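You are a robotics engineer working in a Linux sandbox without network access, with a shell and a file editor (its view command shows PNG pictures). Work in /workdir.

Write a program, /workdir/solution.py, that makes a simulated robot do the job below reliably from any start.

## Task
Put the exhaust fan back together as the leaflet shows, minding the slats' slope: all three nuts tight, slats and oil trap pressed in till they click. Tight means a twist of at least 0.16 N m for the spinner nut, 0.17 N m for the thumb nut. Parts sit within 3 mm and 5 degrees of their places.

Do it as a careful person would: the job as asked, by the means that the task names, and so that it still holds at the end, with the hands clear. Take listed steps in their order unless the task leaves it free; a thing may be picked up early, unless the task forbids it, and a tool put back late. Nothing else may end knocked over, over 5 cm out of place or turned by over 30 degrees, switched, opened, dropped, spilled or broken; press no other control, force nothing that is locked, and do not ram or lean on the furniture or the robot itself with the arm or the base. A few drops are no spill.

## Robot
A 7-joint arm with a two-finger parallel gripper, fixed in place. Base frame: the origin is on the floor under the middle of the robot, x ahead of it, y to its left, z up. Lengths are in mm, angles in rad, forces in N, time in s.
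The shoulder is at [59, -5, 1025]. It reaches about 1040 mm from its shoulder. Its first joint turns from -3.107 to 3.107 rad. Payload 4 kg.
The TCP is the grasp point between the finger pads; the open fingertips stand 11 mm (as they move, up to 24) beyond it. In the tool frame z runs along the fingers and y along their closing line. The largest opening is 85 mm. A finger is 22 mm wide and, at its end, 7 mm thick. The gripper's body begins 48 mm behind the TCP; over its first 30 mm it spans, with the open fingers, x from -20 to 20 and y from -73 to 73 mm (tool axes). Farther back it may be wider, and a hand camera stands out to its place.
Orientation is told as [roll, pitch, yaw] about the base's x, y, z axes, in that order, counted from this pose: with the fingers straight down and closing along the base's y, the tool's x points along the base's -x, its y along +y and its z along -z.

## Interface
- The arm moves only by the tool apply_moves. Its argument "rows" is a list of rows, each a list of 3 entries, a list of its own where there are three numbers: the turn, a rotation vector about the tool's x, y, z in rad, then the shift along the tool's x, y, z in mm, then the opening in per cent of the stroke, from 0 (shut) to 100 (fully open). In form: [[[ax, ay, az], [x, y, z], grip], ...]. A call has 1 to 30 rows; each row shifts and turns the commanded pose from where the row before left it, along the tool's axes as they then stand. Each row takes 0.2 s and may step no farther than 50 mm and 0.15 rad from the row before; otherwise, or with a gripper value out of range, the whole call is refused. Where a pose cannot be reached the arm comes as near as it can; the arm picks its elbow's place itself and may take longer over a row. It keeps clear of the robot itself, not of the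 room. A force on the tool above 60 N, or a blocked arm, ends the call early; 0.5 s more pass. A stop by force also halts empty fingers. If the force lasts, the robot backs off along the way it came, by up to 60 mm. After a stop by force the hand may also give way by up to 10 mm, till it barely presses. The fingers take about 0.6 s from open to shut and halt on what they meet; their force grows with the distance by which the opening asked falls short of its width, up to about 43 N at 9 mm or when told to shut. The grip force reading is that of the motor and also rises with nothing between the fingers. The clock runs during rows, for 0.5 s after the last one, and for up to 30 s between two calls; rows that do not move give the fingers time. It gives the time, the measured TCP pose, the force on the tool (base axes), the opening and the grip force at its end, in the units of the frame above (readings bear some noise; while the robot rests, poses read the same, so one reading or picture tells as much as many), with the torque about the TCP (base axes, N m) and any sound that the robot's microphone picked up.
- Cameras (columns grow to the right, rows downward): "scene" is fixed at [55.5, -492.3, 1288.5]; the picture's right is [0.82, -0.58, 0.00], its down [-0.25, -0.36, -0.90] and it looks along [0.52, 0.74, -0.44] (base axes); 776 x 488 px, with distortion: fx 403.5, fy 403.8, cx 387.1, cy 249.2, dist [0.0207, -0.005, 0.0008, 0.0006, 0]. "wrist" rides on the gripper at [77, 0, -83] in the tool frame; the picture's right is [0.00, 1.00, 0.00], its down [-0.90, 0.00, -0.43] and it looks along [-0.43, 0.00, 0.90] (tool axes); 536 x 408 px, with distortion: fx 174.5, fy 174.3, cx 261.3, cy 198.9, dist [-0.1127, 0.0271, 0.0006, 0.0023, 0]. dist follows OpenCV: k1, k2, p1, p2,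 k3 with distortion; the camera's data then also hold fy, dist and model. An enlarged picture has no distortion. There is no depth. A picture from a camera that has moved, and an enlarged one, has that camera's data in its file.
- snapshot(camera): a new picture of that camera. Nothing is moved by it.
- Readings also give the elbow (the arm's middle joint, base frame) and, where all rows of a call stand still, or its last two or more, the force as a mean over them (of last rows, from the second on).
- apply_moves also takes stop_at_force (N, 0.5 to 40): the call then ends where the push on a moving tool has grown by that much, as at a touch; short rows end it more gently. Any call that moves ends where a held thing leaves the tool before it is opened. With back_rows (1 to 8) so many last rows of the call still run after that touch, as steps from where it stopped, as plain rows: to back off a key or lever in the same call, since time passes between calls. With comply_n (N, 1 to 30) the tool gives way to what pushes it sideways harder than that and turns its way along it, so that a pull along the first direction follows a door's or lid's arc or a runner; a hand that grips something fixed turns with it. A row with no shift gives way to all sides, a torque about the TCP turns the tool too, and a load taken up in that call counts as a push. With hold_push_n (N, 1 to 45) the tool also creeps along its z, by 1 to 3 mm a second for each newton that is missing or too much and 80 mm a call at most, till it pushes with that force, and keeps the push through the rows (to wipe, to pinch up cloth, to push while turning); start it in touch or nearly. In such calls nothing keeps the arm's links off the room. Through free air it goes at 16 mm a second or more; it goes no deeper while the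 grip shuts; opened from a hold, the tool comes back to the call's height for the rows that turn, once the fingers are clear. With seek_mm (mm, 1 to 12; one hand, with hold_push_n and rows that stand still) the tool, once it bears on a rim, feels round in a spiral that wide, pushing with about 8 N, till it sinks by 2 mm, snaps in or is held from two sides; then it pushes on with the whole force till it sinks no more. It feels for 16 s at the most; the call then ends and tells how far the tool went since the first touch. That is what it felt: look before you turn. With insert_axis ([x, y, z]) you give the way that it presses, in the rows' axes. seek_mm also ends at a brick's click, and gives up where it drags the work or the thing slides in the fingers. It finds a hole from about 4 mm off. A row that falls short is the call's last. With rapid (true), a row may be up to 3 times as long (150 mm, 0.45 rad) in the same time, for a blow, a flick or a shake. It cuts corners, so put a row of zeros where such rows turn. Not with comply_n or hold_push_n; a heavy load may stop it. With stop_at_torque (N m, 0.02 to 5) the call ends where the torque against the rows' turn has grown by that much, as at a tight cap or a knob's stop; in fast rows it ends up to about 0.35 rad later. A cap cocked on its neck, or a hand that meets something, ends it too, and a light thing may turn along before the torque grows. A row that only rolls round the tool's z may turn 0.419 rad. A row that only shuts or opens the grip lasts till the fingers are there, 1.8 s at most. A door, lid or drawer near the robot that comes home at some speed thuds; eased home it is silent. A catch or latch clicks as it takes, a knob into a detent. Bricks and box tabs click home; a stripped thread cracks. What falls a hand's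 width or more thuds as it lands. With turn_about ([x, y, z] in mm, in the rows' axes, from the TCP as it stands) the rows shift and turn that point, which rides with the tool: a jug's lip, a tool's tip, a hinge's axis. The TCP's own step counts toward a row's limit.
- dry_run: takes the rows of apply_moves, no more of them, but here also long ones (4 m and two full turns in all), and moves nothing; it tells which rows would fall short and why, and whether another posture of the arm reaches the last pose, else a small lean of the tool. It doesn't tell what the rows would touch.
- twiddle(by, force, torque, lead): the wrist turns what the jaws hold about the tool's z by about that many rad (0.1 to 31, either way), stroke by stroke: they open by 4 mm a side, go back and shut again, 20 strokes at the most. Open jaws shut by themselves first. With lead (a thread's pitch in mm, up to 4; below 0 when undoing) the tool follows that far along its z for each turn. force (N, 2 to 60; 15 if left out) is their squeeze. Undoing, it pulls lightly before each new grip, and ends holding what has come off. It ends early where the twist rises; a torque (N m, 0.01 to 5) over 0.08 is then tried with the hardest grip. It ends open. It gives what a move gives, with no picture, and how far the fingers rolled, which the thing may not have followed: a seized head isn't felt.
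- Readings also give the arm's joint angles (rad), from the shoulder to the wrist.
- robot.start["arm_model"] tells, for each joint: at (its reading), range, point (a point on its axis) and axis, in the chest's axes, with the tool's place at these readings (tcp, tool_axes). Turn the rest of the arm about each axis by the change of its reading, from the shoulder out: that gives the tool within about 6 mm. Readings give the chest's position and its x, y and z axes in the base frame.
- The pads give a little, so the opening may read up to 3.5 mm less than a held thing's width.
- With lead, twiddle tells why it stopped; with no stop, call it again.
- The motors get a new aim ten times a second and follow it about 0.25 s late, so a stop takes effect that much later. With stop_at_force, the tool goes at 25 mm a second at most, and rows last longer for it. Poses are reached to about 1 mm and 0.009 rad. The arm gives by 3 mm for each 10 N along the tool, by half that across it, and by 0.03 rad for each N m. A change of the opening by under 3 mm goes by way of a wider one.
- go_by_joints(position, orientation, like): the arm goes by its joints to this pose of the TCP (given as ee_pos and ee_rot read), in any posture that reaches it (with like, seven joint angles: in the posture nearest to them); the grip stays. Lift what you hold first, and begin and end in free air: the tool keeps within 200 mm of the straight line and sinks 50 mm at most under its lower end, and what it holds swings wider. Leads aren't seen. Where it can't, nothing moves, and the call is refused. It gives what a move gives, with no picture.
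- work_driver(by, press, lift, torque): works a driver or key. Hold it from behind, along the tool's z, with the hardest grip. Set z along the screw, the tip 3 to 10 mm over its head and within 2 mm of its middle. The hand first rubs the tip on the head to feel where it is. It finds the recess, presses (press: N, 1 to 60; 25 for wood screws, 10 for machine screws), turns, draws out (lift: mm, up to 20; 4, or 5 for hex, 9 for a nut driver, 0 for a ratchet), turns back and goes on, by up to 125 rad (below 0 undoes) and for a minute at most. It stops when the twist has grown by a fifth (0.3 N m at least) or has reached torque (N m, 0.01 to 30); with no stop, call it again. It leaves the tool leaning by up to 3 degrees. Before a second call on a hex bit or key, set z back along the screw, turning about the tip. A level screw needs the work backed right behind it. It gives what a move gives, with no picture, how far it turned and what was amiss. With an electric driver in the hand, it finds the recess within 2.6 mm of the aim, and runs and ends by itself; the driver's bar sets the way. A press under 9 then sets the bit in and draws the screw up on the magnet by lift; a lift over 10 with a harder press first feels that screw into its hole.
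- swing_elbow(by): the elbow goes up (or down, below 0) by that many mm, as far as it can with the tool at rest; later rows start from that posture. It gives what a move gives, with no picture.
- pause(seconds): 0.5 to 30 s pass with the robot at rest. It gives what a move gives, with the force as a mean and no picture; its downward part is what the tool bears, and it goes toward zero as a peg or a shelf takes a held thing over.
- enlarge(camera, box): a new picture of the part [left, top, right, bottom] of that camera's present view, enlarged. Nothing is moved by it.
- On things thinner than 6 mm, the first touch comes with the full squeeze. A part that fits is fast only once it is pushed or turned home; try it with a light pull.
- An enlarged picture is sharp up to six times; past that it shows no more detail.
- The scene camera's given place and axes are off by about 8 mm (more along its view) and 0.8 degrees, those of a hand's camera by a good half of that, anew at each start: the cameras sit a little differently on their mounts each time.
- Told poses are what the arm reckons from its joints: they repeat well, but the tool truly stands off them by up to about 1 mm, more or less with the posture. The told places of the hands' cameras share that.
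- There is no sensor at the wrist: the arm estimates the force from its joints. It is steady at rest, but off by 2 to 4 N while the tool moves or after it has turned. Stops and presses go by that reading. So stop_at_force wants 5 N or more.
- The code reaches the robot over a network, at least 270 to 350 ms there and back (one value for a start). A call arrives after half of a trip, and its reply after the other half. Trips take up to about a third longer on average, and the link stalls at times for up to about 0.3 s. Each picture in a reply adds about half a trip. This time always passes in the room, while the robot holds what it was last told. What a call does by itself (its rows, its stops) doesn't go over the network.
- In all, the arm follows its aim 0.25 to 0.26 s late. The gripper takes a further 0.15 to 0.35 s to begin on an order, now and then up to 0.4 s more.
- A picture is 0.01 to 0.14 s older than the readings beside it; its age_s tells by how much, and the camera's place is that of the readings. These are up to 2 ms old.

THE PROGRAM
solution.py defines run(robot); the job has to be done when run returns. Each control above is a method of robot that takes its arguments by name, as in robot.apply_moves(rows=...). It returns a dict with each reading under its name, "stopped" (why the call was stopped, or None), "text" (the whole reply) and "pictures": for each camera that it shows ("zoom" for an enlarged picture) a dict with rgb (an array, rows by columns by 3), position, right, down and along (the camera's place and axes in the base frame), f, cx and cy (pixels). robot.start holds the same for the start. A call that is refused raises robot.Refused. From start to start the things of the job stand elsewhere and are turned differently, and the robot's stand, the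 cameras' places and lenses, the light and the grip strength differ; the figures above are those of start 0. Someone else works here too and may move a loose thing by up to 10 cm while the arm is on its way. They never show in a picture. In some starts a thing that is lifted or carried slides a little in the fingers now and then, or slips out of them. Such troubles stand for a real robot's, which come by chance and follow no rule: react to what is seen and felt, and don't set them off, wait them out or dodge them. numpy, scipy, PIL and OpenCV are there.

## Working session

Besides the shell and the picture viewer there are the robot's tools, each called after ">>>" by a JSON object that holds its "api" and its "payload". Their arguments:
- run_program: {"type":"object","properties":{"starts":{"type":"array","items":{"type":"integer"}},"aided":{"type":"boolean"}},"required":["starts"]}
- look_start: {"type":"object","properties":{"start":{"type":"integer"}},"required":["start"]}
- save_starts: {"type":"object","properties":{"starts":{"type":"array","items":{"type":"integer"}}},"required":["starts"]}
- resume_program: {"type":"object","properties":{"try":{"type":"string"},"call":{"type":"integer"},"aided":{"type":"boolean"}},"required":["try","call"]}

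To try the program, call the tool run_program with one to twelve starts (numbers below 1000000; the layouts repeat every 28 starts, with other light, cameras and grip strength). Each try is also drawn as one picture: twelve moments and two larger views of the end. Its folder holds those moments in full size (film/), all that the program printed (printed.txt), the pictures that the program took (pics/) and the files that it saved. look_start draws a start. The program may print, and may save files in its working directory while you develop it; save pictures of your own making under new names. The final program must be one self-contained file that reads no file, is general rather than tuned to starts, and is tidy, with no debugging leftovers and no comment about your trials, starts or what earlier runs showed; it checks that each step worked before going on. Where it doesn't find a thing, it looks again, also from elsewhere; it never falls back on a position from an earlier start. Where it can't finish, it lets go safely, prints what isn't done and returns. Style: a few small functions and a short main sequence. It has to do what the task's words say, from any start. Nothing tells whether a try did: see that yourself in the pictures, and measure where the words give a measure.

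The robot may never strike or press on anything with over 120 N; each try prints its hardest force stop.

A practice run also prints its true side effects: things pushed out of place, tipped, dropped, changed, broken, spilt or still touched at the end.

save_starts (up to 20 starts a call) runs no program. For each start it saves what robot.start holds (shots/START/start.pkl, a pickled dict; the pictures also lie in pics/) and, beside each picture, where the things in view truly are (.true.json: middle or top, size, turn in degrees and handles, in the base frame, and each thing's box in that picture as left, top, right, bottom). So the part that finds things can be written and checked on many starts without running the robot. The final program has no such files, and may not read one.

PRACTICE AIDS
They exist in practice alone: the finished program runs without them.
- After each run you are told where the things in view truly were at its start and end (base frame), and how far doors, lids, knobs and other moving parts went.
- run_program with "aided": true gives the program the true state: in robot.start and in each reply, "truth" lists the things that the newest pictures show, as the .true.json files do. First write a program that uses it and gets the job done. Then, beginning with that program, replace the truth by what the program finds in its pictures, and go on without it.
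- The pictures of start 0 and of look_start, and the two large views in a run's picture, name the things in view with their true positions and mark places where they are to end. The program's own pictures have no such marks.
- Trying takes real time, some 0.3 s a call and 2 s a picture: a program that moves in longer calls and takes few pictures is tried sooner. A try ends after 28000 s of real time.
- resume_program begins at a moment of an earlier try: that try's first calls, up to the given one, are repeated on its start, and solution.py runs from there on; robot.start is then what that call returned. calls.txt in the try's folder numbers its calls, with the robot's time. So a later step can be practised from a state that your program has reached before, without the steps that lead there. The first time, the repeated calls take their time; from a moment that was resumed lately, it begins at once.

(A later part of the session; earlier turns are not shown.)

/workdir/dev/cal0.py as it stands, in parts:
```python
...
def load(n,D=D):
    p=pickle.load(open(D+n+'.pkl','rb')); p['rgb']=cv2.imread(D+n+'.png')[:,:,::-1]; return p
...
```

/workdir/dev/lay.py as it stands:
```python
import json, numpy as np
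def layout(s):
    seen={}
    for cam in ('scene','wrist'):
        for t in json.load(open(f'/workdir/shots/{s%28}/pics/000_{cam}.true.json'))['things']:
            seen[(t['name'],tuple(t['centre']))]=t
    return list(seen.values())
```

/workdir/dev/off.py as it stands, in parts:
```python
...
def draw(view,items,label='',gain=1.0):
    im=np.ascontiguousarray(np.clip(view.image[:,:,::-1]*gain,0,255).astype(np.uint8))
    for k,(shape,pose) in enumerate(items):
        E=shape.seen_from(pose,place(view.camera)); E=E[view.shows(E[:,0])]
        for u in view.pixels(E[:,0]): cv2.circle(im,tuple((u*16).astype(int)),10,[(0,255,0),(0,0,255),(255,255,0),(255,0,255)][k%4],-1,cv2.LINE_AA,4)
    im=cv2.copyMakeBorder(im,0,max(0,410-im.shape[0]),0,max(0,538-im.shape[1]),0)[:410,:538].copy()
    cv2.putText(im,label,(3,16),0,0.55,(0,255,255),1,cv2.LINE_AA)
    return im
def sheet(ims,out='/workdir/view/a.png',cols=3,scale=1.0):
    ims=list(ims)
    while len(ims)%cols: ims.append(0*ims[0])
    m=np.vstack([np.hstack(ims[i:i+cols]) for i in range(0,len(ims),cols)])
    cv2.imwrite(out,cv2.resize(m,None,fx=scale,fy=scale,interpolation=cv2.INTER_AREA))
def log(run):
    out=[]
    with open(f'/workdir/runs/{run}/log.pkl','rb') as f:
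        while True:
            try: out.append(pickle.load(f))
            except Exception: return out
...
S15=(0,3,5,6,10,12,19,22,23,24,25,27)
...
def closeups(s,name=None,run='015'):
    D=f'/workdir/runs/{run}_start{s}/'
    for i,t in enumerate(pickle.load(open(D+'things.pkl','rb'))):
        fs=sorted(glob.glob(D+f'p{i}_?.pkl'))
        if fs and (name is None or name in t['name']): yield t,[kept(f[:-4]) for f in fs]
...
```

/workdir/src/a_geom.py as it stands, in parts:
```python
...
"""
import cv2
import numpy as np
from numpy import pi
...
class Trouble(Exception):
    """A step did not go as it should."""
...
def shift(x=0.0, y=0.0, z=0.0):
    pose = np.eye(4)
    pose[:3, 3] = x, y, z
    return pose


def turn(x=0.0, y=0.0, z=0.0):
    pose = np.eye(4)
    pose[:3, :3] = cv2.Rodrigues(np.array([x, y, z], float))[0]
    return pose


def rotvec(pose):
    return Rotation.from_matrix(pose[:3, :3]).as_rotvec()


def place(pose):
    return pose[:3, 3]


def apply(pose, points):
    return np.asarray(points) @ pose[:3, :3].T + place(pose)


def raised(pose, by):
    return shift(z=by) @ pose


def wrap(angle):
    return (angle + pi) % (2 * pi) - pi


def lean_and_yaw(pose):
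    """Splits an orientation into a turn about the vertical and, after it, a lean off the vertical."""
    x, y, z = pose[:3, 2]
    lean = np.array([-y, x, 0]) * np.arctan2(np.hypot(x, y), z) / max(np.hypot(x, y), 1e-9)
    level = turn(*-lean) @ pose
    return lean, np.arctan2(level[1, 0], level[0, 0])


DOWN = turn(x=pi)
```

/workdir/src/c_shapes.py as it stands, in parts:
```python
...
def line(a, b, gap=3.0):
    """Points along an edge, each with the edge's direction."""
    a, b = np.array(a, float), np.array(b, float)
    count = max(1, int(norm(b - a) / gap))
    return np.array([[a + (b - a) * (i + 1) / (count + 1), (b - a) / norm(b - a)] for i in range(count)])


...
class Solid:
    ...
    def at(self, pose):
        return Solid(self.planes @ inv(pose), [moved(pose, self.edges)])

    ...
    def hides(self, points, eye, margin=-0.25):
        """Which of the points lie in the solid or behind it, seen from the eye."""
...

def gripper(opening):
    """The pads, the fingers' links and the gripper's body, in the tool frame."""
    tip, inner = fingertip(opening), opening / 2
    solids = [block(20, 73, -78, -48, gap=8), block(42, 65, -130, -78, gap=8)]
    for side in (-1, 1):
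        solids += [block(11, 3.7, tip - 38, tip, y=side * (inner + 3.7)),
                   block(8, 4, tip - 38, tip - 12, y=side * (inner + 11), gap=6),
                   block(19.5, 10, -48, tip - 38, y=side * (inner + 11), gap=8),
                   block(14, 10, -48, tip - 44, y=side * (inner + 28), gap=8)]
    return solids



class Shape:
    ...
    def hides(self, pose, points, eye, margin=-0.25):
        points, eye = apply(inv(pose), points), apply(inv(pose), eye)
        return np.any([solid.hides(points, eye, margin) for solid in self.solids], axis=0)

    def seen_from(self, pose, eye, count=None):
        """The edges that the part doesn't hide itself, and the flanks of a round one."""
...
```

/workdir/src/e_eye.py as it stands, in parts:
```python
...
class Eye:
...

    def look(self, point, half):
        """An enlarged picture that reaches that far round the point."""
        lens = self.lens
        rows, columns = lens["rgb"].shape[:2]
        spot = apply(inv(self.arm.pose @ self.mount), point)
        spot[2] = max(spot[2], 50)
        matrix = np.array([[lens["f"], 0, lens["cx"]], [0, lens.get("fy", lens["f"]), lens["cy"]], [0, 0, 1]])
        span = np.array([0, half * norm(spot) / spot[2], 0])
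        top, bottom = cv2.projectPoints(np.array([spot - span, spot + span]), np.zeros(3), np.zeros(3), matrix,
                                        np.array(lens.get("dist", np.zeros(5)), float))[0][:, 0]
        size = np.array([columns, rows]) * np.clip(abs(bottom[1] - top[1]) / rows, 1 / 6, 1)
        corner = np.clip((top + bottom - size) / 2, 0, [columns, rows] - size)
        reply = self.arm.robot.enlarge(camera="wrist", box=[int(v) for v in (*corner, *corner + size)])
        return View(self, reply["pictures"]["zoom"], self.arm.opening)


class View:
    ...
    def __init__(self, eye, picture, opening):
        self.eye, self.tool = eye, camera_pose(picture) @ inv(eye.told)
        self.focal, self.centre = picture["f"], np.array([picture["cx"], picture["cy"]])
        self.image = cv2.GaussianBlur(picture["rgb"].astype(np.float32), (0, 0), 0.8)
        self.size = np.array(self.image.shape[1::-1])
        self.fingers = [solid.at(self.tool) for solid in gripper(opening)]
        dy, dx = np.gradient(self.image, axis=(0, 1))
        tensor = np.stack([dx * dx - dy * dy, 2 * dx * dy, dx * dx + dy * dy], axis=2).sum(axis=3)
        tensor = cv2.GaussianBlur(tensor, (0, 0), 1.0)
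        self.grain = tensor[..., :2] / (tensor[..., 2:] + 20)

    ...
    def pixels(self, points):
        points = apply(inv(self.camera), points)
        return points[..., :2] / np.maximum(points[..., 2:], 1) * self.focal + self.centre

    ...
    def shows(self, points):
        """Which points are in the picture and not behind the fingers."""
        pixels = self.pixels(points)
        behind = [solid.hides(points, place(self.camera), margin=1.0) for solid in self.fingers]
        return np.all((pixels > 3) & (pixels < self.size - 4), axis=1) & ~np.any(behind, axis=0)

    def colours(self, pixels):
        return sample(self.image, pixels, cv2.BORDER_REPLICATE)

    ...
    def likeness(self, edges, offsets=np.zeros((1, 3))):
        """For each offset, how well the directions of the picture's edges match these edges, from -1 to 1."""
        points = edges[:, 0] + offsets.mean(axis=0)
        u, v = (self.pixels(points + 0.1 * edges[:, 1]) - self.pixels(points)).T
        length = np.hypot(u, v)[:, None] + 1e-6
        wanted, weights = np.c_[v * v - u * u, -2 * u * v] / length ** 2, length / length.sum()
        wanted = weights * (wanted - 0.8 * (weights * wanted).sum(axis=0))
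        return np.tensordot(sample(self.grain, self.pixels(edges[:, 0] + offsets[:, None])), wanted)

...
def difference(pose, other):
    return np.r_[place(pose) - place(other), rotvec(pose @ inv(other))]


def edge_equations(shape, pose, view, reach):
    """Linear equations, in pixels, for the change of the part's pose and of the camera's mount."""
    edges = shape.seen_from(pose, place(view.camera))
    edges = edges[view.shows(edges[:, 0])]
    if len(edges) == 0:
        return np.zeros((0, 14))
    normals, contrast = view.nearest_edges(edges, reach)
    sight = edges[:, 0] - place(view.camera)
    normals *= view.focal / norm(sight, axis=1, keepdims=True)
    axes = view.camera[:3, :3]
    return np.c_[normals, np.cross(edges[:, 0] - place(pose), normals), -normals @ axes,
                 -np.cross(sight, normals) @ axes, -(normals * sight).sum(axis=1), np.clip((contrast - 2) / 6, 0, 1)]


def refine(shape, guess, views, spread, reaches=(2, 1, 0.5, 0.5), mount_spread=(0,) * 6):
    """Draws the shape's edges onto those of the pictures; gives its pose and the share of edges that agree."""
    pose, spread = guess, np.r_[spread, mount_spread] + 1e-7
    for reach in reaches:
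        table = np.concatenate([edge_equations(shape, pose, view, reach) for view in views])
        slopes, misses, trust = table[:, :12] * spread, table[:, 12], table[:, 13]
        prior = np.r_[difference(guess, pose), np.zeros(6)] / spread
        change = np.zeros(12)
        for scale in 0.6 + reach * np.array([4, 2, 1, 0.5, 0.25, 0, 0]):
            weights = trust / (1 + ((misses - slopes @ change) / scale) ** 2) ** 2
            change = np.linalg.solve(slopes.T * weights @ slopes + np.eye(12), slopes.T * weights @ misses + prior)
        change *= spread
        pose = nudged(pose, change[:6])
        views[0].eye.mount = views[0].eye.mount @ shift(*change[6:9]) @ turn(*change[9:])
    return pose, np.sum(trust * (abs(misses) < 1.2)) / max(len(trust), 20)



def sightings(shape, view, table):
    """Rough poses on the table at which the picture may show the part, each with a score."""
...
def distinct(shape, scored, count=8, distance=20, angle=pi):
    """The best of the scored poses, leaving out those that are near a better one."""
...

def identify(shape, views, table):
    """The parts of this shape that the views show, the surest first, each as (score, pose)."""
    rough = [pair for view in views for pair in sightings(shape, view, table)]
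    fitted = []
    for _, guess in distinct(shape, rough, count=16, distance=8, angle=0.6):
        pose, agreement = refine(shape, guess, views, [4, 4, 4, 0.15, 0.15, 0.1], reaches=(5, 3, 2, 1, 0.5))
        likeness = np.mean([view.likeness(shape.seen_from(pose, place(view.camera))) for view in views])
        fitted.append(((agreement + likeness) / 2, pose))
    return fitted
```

View /workdir/view/a.png

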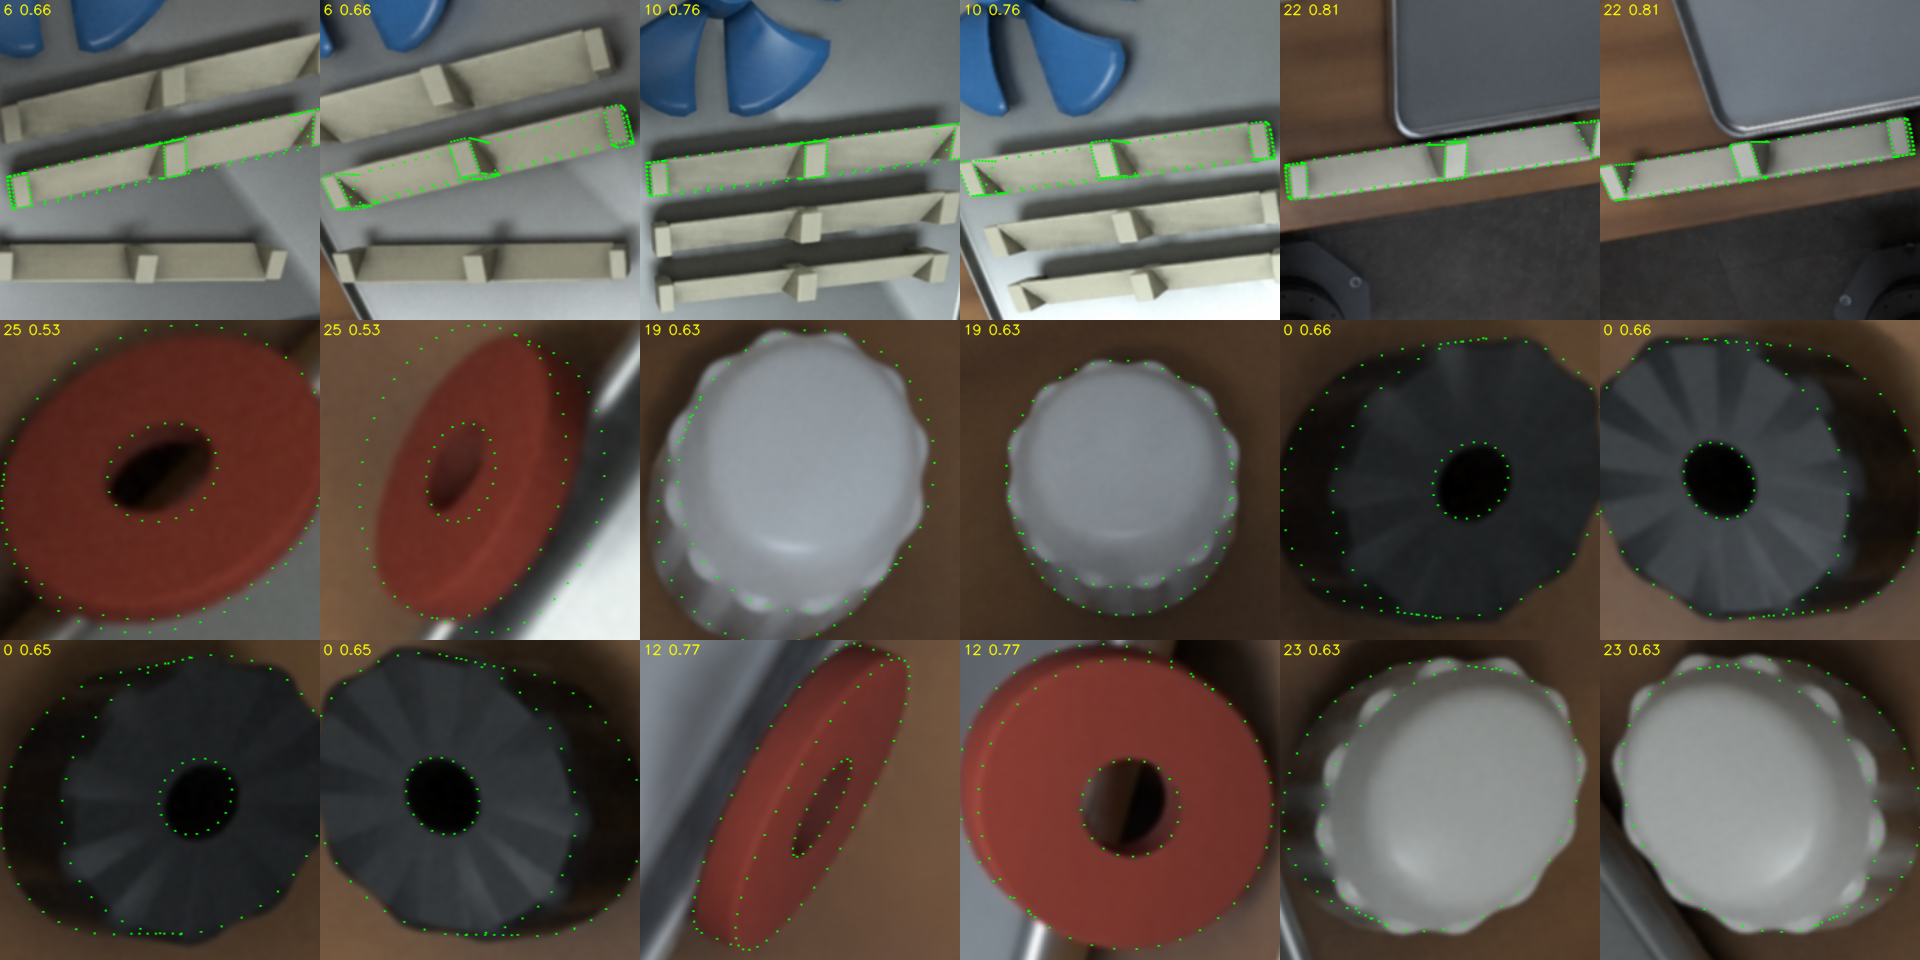

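```bash
cd /workdir && python - <<'EOF'
import pickle,numpy as np
for s in range(28):
    r=pickle.load(open(f'shots/{s}/start.pkl','rb')); j=r['joint angles']
    if j[1]<0 or abs(j[2])>1.3 or abs(j[4])>1.2 or r['ee_pos'][2]<1000: print(s,j,r['ee_pos'])
EOF
cat > src/b_arm.py <<'EOF'


# ---------------------------------------------------------------- the arm

SHOULDER = np.array([60.0, 0.0, 1025.0])
UPPER_ARM, FOREARM, HAND = 420.7, 314.4, 309.5
REACH, STROKE = 730.0, 85.0


def fingertip(opening):
    """How far the fingertips stand beyond the TCP."""
    return np.sqrt(57.15 ** 2 - (opening / 2 - 5.5) ** 2) - 32.9


def bearing(point):
    return np.arctan2(point[1] - SHOULDER[1], point[0] - SHOULDER[0])


def spin(tool):
    """The tool's turn away from the middle of the last joint's range."""
    return wrap(lean_and_yaw(tool @ DOWN)[1] - bearing(place(tool)))


def reachable(tool):
    """Whether the arm, elbow up, gets to this pose with some room left in every joint."""
    wrist = apply(tool, [0, 0, -HAND])
    span = norm(wrist - SHOULDER)
    if not 260 < span < REACH or abs(spin(tool)) > 2.5:
        return False
    elbow = np.arccos((span ** 2 - UPPER_ARM ** 2 - FOREARM ** 2) / (2 * UPPER_ARM * FOREARM))
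    pitch = (np.arccos((wrist[2] - SHOULDER[2]) / span)
             + np.arctan2(UPPER_ARM * np.sin(elbow), FOREARM + UPPER_ARM * np.cos(elbow)))
    x, y, z = (inv(turn(z=bearing(wrist)) @ turn(y=pitch)) @ tool)[:3, 2]
    return pitch - elbow > 0.15 and 0.25 < np.arccos(z) < 1.97 and abs(np.arctan2(y, x)) < 1.5


def within_reach(tool):
    """The pose, drawn in toward the robot as far as the arm's length asks."""
    x, y, z = apply(tool, [0, 0, -HAND]) - SHOULDER
    excess = max(0.0, 1 - np.sqrt((REACH + 3) ** 2 - z ** 2) / np.hypot(x, y))
    return shift(-x * excess, -y * excess) @ tool


def way(start, end, step):
    """Poses along a straight line, turning the way round that the last joint allows."""
    (lean0, yaw0), (lean1, _) = lean_and_yaw(start @ DOWN), lean_and_yaw(end @ DOWN)
    swing = spin(end) - spin(start) + bearing(place(end)) - bearing(place(start))
    path = place(end) - place(start)
    count = int(max(norm(path) / step, np.hypot(swing, norm(lean1 - lean0)) / 0.12)) + 1
    return [within_reach(shift(*place(start) + s * path) @ turn(*lean0 + s * (lean1 - lean0))
                         @ turn(z=yaw0 + s * swing) @ DOWN) for s in np.arange(1, count + 1) / count]


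class Arm:
    """Moves the tool, and keeps the last readings and the sounds heard."""

    def __init__(self, robot):
        self.robot, self.width, self.sounds = robot, robot.start["opening"], ""
        self.read(robot.start)

    def read(self, reply):
        roll, pitch, yaw = reply["ee_rot"]
        self.pose = shift(*reply["ee_pos"]) @ turn(z=yaw) @ turn(y=pitch) @ turn(x=roll) @ turn(y=pi)
        self.opening, self.joints, self.twist = reply["opening"], reply["joint angles"], reply["torque"][2]
        self.sounds += str(reply.get("heard", ""))
        return reply["stopped"]

    def follow(self, poses, rest=2, **options):
        """Goes through the poses, one a row, and rests; gives the reason if it was stopped."""
        poses = [self.pose, *poses]
        steps = [inv(a) @ b for a, b in zip(poses, poses[1:])] + [np.eye(4)] * rest
        grip = float(np.clip(100 * self.width / STROKE, 0, 100))
        rows = [[rotvec(step).round(6).tolist(), place(step).round(4).tolist(), grip] for step in steps]
        for first in range(0, len(rows), 30):
            stopped = self.read(self.robot.apply_moves(rows=rows[first:first + 30], **options))
            if stopped:
                return stopped
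        return None

    def move(self, *goals, step=30, within=4.0):
        """Goes through free air by way of the goals."""
        for _ in range(3):
            poses = [self.pose]
            for goal in goals:
                poses += way(poses[-1], goal, step)
            stopped = self.follow(poses[1:])
            goals, miss = goals[-1:], norm(difference(self.pose, poses[-1]) * [1, 1, 0.3, 30, 30, 100])
            if stopped or miss > 40:
                raise Trouble(f"the arm was held up: {stopped or 'out of reach'}")
            if miss < within:
                return

    def feel(self, goal, force, step=2.5):
        """Goes slowly to the goal, or till it pushes with that force; tells whether it was stopped."""
        return bool(self.follow(way(self.pose, goal, step), rest=3, stop_at_force=force))

    def travel(self, goal, height):
        """Up to the height, across, and down to the goal."""
        self.move(*[raised(pose, height - pose[2, 3]) for pose in (self.pose, goal) if pose[2, 3] < height], goal)

    def untwist(self, height):
        """Brings the elbow back over the hand if the arm has wound itself up."""
        if self.joints[1] < 0 or self.joints[5] < 0 or max(abs(self.joints[2]), abs(self.joints[4]) - 0.4) > 1.3:
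            ahead = bearing(place(self.pose))
            self.move(raised(self.pose, max(0.0, height - self.pose[2, 3])))
            position = apply(shift(*SHOULDER[:2]) @ turn(z=ahead), [420, 0, height]).tolist()
            self.read(self.robot.go_by_joints(position=position, orientation=[0, 0, float(wrap(ahead + pi))],
                                              like=[float(ahead), 0.3, 0, 1.5, 0, 1.3, 0]))

    def jaws(self, width):
        self.width = width
        self.follow([], rest=3)
EOF
python - <<'EOF'
s=open('/workdir/src/e_eye.py').read()
s=s.replace('''    def look(self, point, half):''','''    def vantages(self, point, height, slants, yaw=0.0):
        """Tool poses from which the camera, that high over the point, sees it at these slants (ahead, left).
        They are all leaned alike as far as the arm needs it."""
        for lean in sorted(np.arange(-0.6, 0.9, 0.05), key=abs):
            frame = turn(z=bearing(point)) @ turn(y=-lean) @ turn(z=yaw)
            tools = []
            for ahead, left in slants:
                sight = apply(frame, [np.tan(ahead), np.tan(left), -1])
                camera = point + sight * height / sight[2]
                turns = [frame @ turn(y=-ahead - pitch) @ DOWN for pitch in (0.1, -0.05, 0.25)]
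                poses = [shift(*camera - apply(axes, place(self.mount))) @ axes for axes in turns]
                tools += [pose for pose in poses if reachable(pose)][:1]
            if len(tools) == len(slants):
                return tools
        return []

    def look(self, point, half):''')
s=s.replace("for scale in 0.6 + reach * np.array([4, 2, 1, 0.5, 0.25, 0, 0]):","for scale in 0.4 + reach * np.array([4, 2, 1, 0.7, 0.7]):")
s=s.replace('''    """Draws the shape's edges onto those of the pictures; gives its pose and the share of edges that agree."""''','''    """Draws the shape's edges onto those of the pictures; gives how well they agree (up to 1), and its pose."""''')
s=s.replace('''    return pose, np.sum(trust * (abs(misses) < 1.2)) / max(len(trust), 20)
''','''    likeness = np.mean([view.likeness(view.visible(shape, pose)) for view in views])
    return (likeness + np.sum(trust * (abs(misses) < 1.2)) / max(len(trust), 20)) / 2, pose
''')
s=s.replace('''    edges = shape.seen_from(pose, place(view.camera))
    edges = edges[view.shows(edges[:, 0])]
    if len(edges) == 0:''','''    edges = view.visible(shape, pose)
    if len(edges) == 0:''')
s=s.replace('''    def colours(self, pixels):''','''    def visible(self, shape, pose):
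        edges = shape.seen_from(pose, place(self.camera))
        return edges[self.shows(edges[:, 0])]

    def colours(self, pixels):''')
s=s.replace('''        points = edges[:, 0] + offsets.mean(axis=0)
''','''        if len(edges) < 8:
            return np.zeros(len(offsets))
        points = edges[:, 0] + offsets.mean(axis=0)
''')
s=s.replace("self.fingers = [solid.at(self.tool) for solid in gripper(opening)]","self.screens = [solid.at(self.tool) for solid in gripper(round(opening))]").replace("for solid in self.fingers]","for solid in self.screens]").replace("not behind the fingers.","not behind the fingers or another screen.")
a=s.index('def identify(')
s=s[:a]+'''def identify(shape, views, table):
    """The parts of this shape that the views show, the surest first, each with its score."""
    def fit(guess, tilt=0.15):
        return refine(shape, guess, views, [4, 4, 4, tilt, tilt, 0.1], reaches=(4, 3, 2, 1, 0.5))

    rough = [pair for view in views for pair in sightings(shape, view, table)]
    fitted = [fit(guess) for _, guess in distinct(shape, rough, count=20, distance=8, angle=0.35)]
    found = []
    for score, pose in distinct(shape, fitted, count=5, distance=18):
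        if not shape.rounded:
            score, pose = best([fit(pose), fit(pose @ turn(z=pi))])
        lean, yaw = lean_and_yaw(pose)
        if norm(lean) * shape.radius < 2:
            pose = fit(shift(*place(pose)) @ turn(z=yaw), tilt=0)[1]
        found.append((score, pose))
    return [(score, pose) for score, pose in found if score > 0.52]


def best(scored):
    return max(scored, key=lambda pair: pair[0])
'''
open('/workdir/src/e_eye.py','w').write(s)
s=open('/workdir/src/c_shapes.py').read()
s=s.replace("def gripper(opening):","@cache\ndef gripper(opening):")
open('/workdir/src/c_shapes.py','w').write(s)
s=open('/workdir/src/a_geom.py').read()
s=s.replace("import cv2\n","from collections import namedtuple\nfrom functools import cache\n\nimport cv2\n")
open('/workdir/src/a_geom.py','w').write(s)
EOF
cat > /tmp/v.py <<'EOF'
exec(open('/workdir/dev/off.py').read())
ims=[]
for s in (0,5,6,12,22,23):
    for t,V in closeups(s,'trap'):
        for v in (V[0],V[-1]):
            im=draw(v,[],gain=1.6); c=v.pixels(np.array(t['centre'])).astype(int); ims.append(cv2.resize(im[c[1]-105:c[1]+105,c[0]-105:c[0]+105],(320,320)))
sheet(ims,cols=6)
EOF
python /tmp/v.py
```

```text
2 [2.149, -0.6, 1.438, 1.639, 0.595, 1.588, 2.416] [427.7, 24.0, 1075.0]
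13 [0.873, 0.504, 1.726, 1.524, -0.501, 1.686, -2.33] [423.6, -70.5, 1113.9]
19 [-2.423, -0.693, -1.356, 1.506, -0.688, 1.756, -2.162] [437.0, -66.3, 1089.7]
20 [-0.791, 0.56, -1.485, 1.368, 0.564, 1.696, 2.539] [459.4, 18.2, 1117.7]
```

View /workdir/view/a.png

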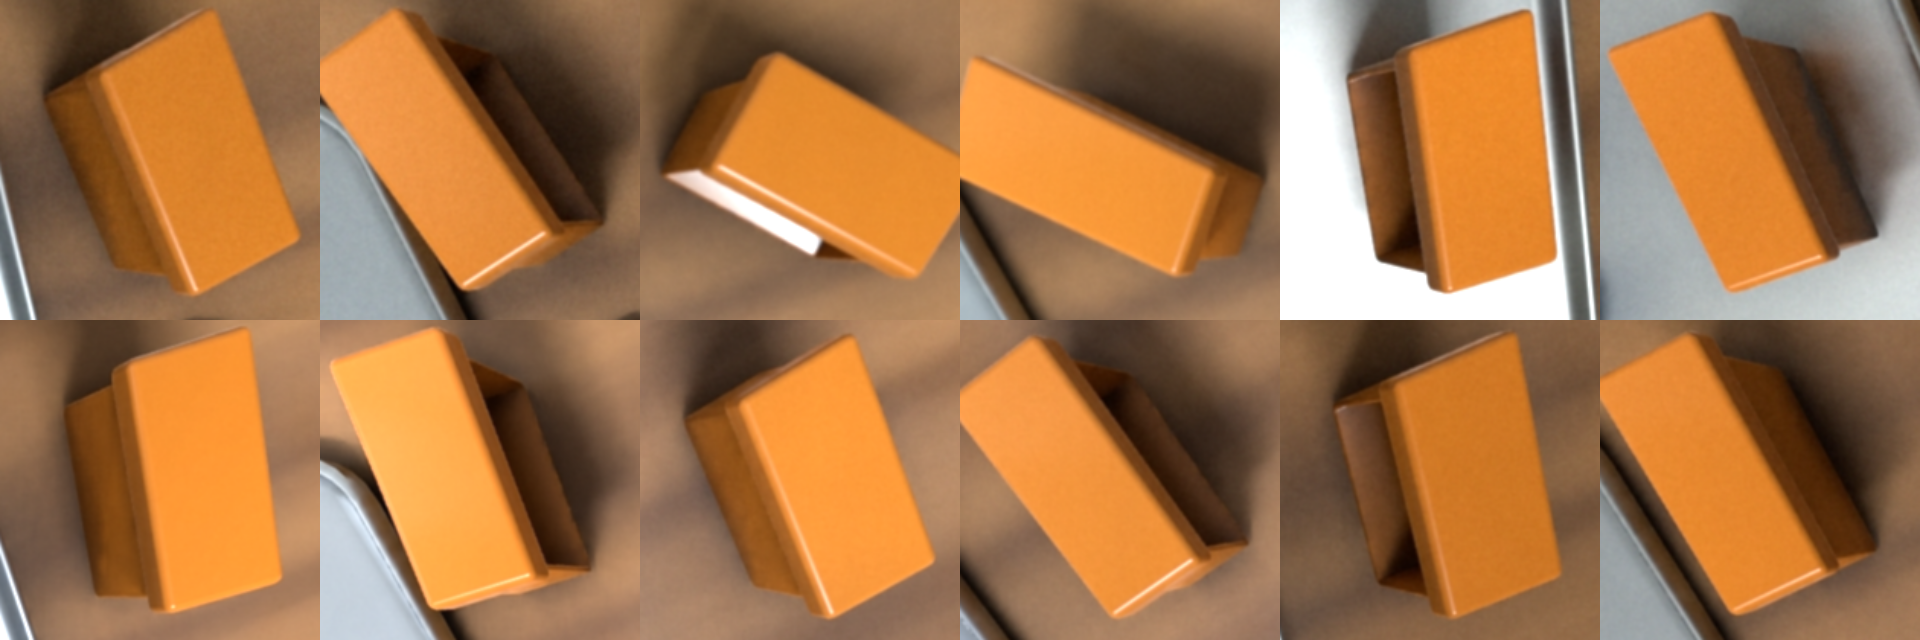

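```bash
cd /workdir && cat >> src/e_eye.py <<'EOF'


def hollowness(pose, views):
    """How unevenly the oil trap's +y face is lit along its length: the open face shows its inner walls.
    None if the views don't show that face."""
    spreads = []
    for view in views:
        for z in range(3, 30, 2):
            row = apply(pose, line((-23, 10.8, z), (23, 10.8, z), gap=1)[:, 0])
            if not TRAP.hides(pose, row + 4 * pose[:3, 2], place(view.camera)).any() and view.shows(row).all():
                red = np.log(view.colours(view.pixels(row)[None])[0, :, 0] + 5)
                spreads.append(abs(red[3:] - red[:-3]).max())
    return np.mean(spreads) if len(spreads) > 3 else None
EOF
cat > /tmp/v.py <<'EOF'
exec(open('/workdir/dev/off.py').read())
for s in S15:
    for t,V in closeups(s,'trap'):
        sc,P=identify(TRAP,V,740)[0]
        if abs(wrap(np.arctan2(P[1,0],P[0,0])-np.radians(t['yaw'])))>1: P=P@turn(z=pi)
        print(s,round(sc,2),'open',hollowness(P,V),'closed',hollowness(P@turn(z=pi),V))
EOF
python /tmp/v.py
```

```text
0 0.75 open 0.4980146 closed 0.08707206
5 0.73 open 0.6794903 closed 0.09292833
6 0.85 open 0.47504553 closed 0.11250625
10 0.79 open None closed 0.033924904
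12 0.78 open 0.46488932 closed 0.104617
19 0.75 open 0.55749077 closed 0.104804195
22 0.78 open 0.4769356 closed 0.0757551
23 0.73 open 0.51626384 closed 0.07275516
25 0.73 open 0.47489762 closed 0.06936254
```

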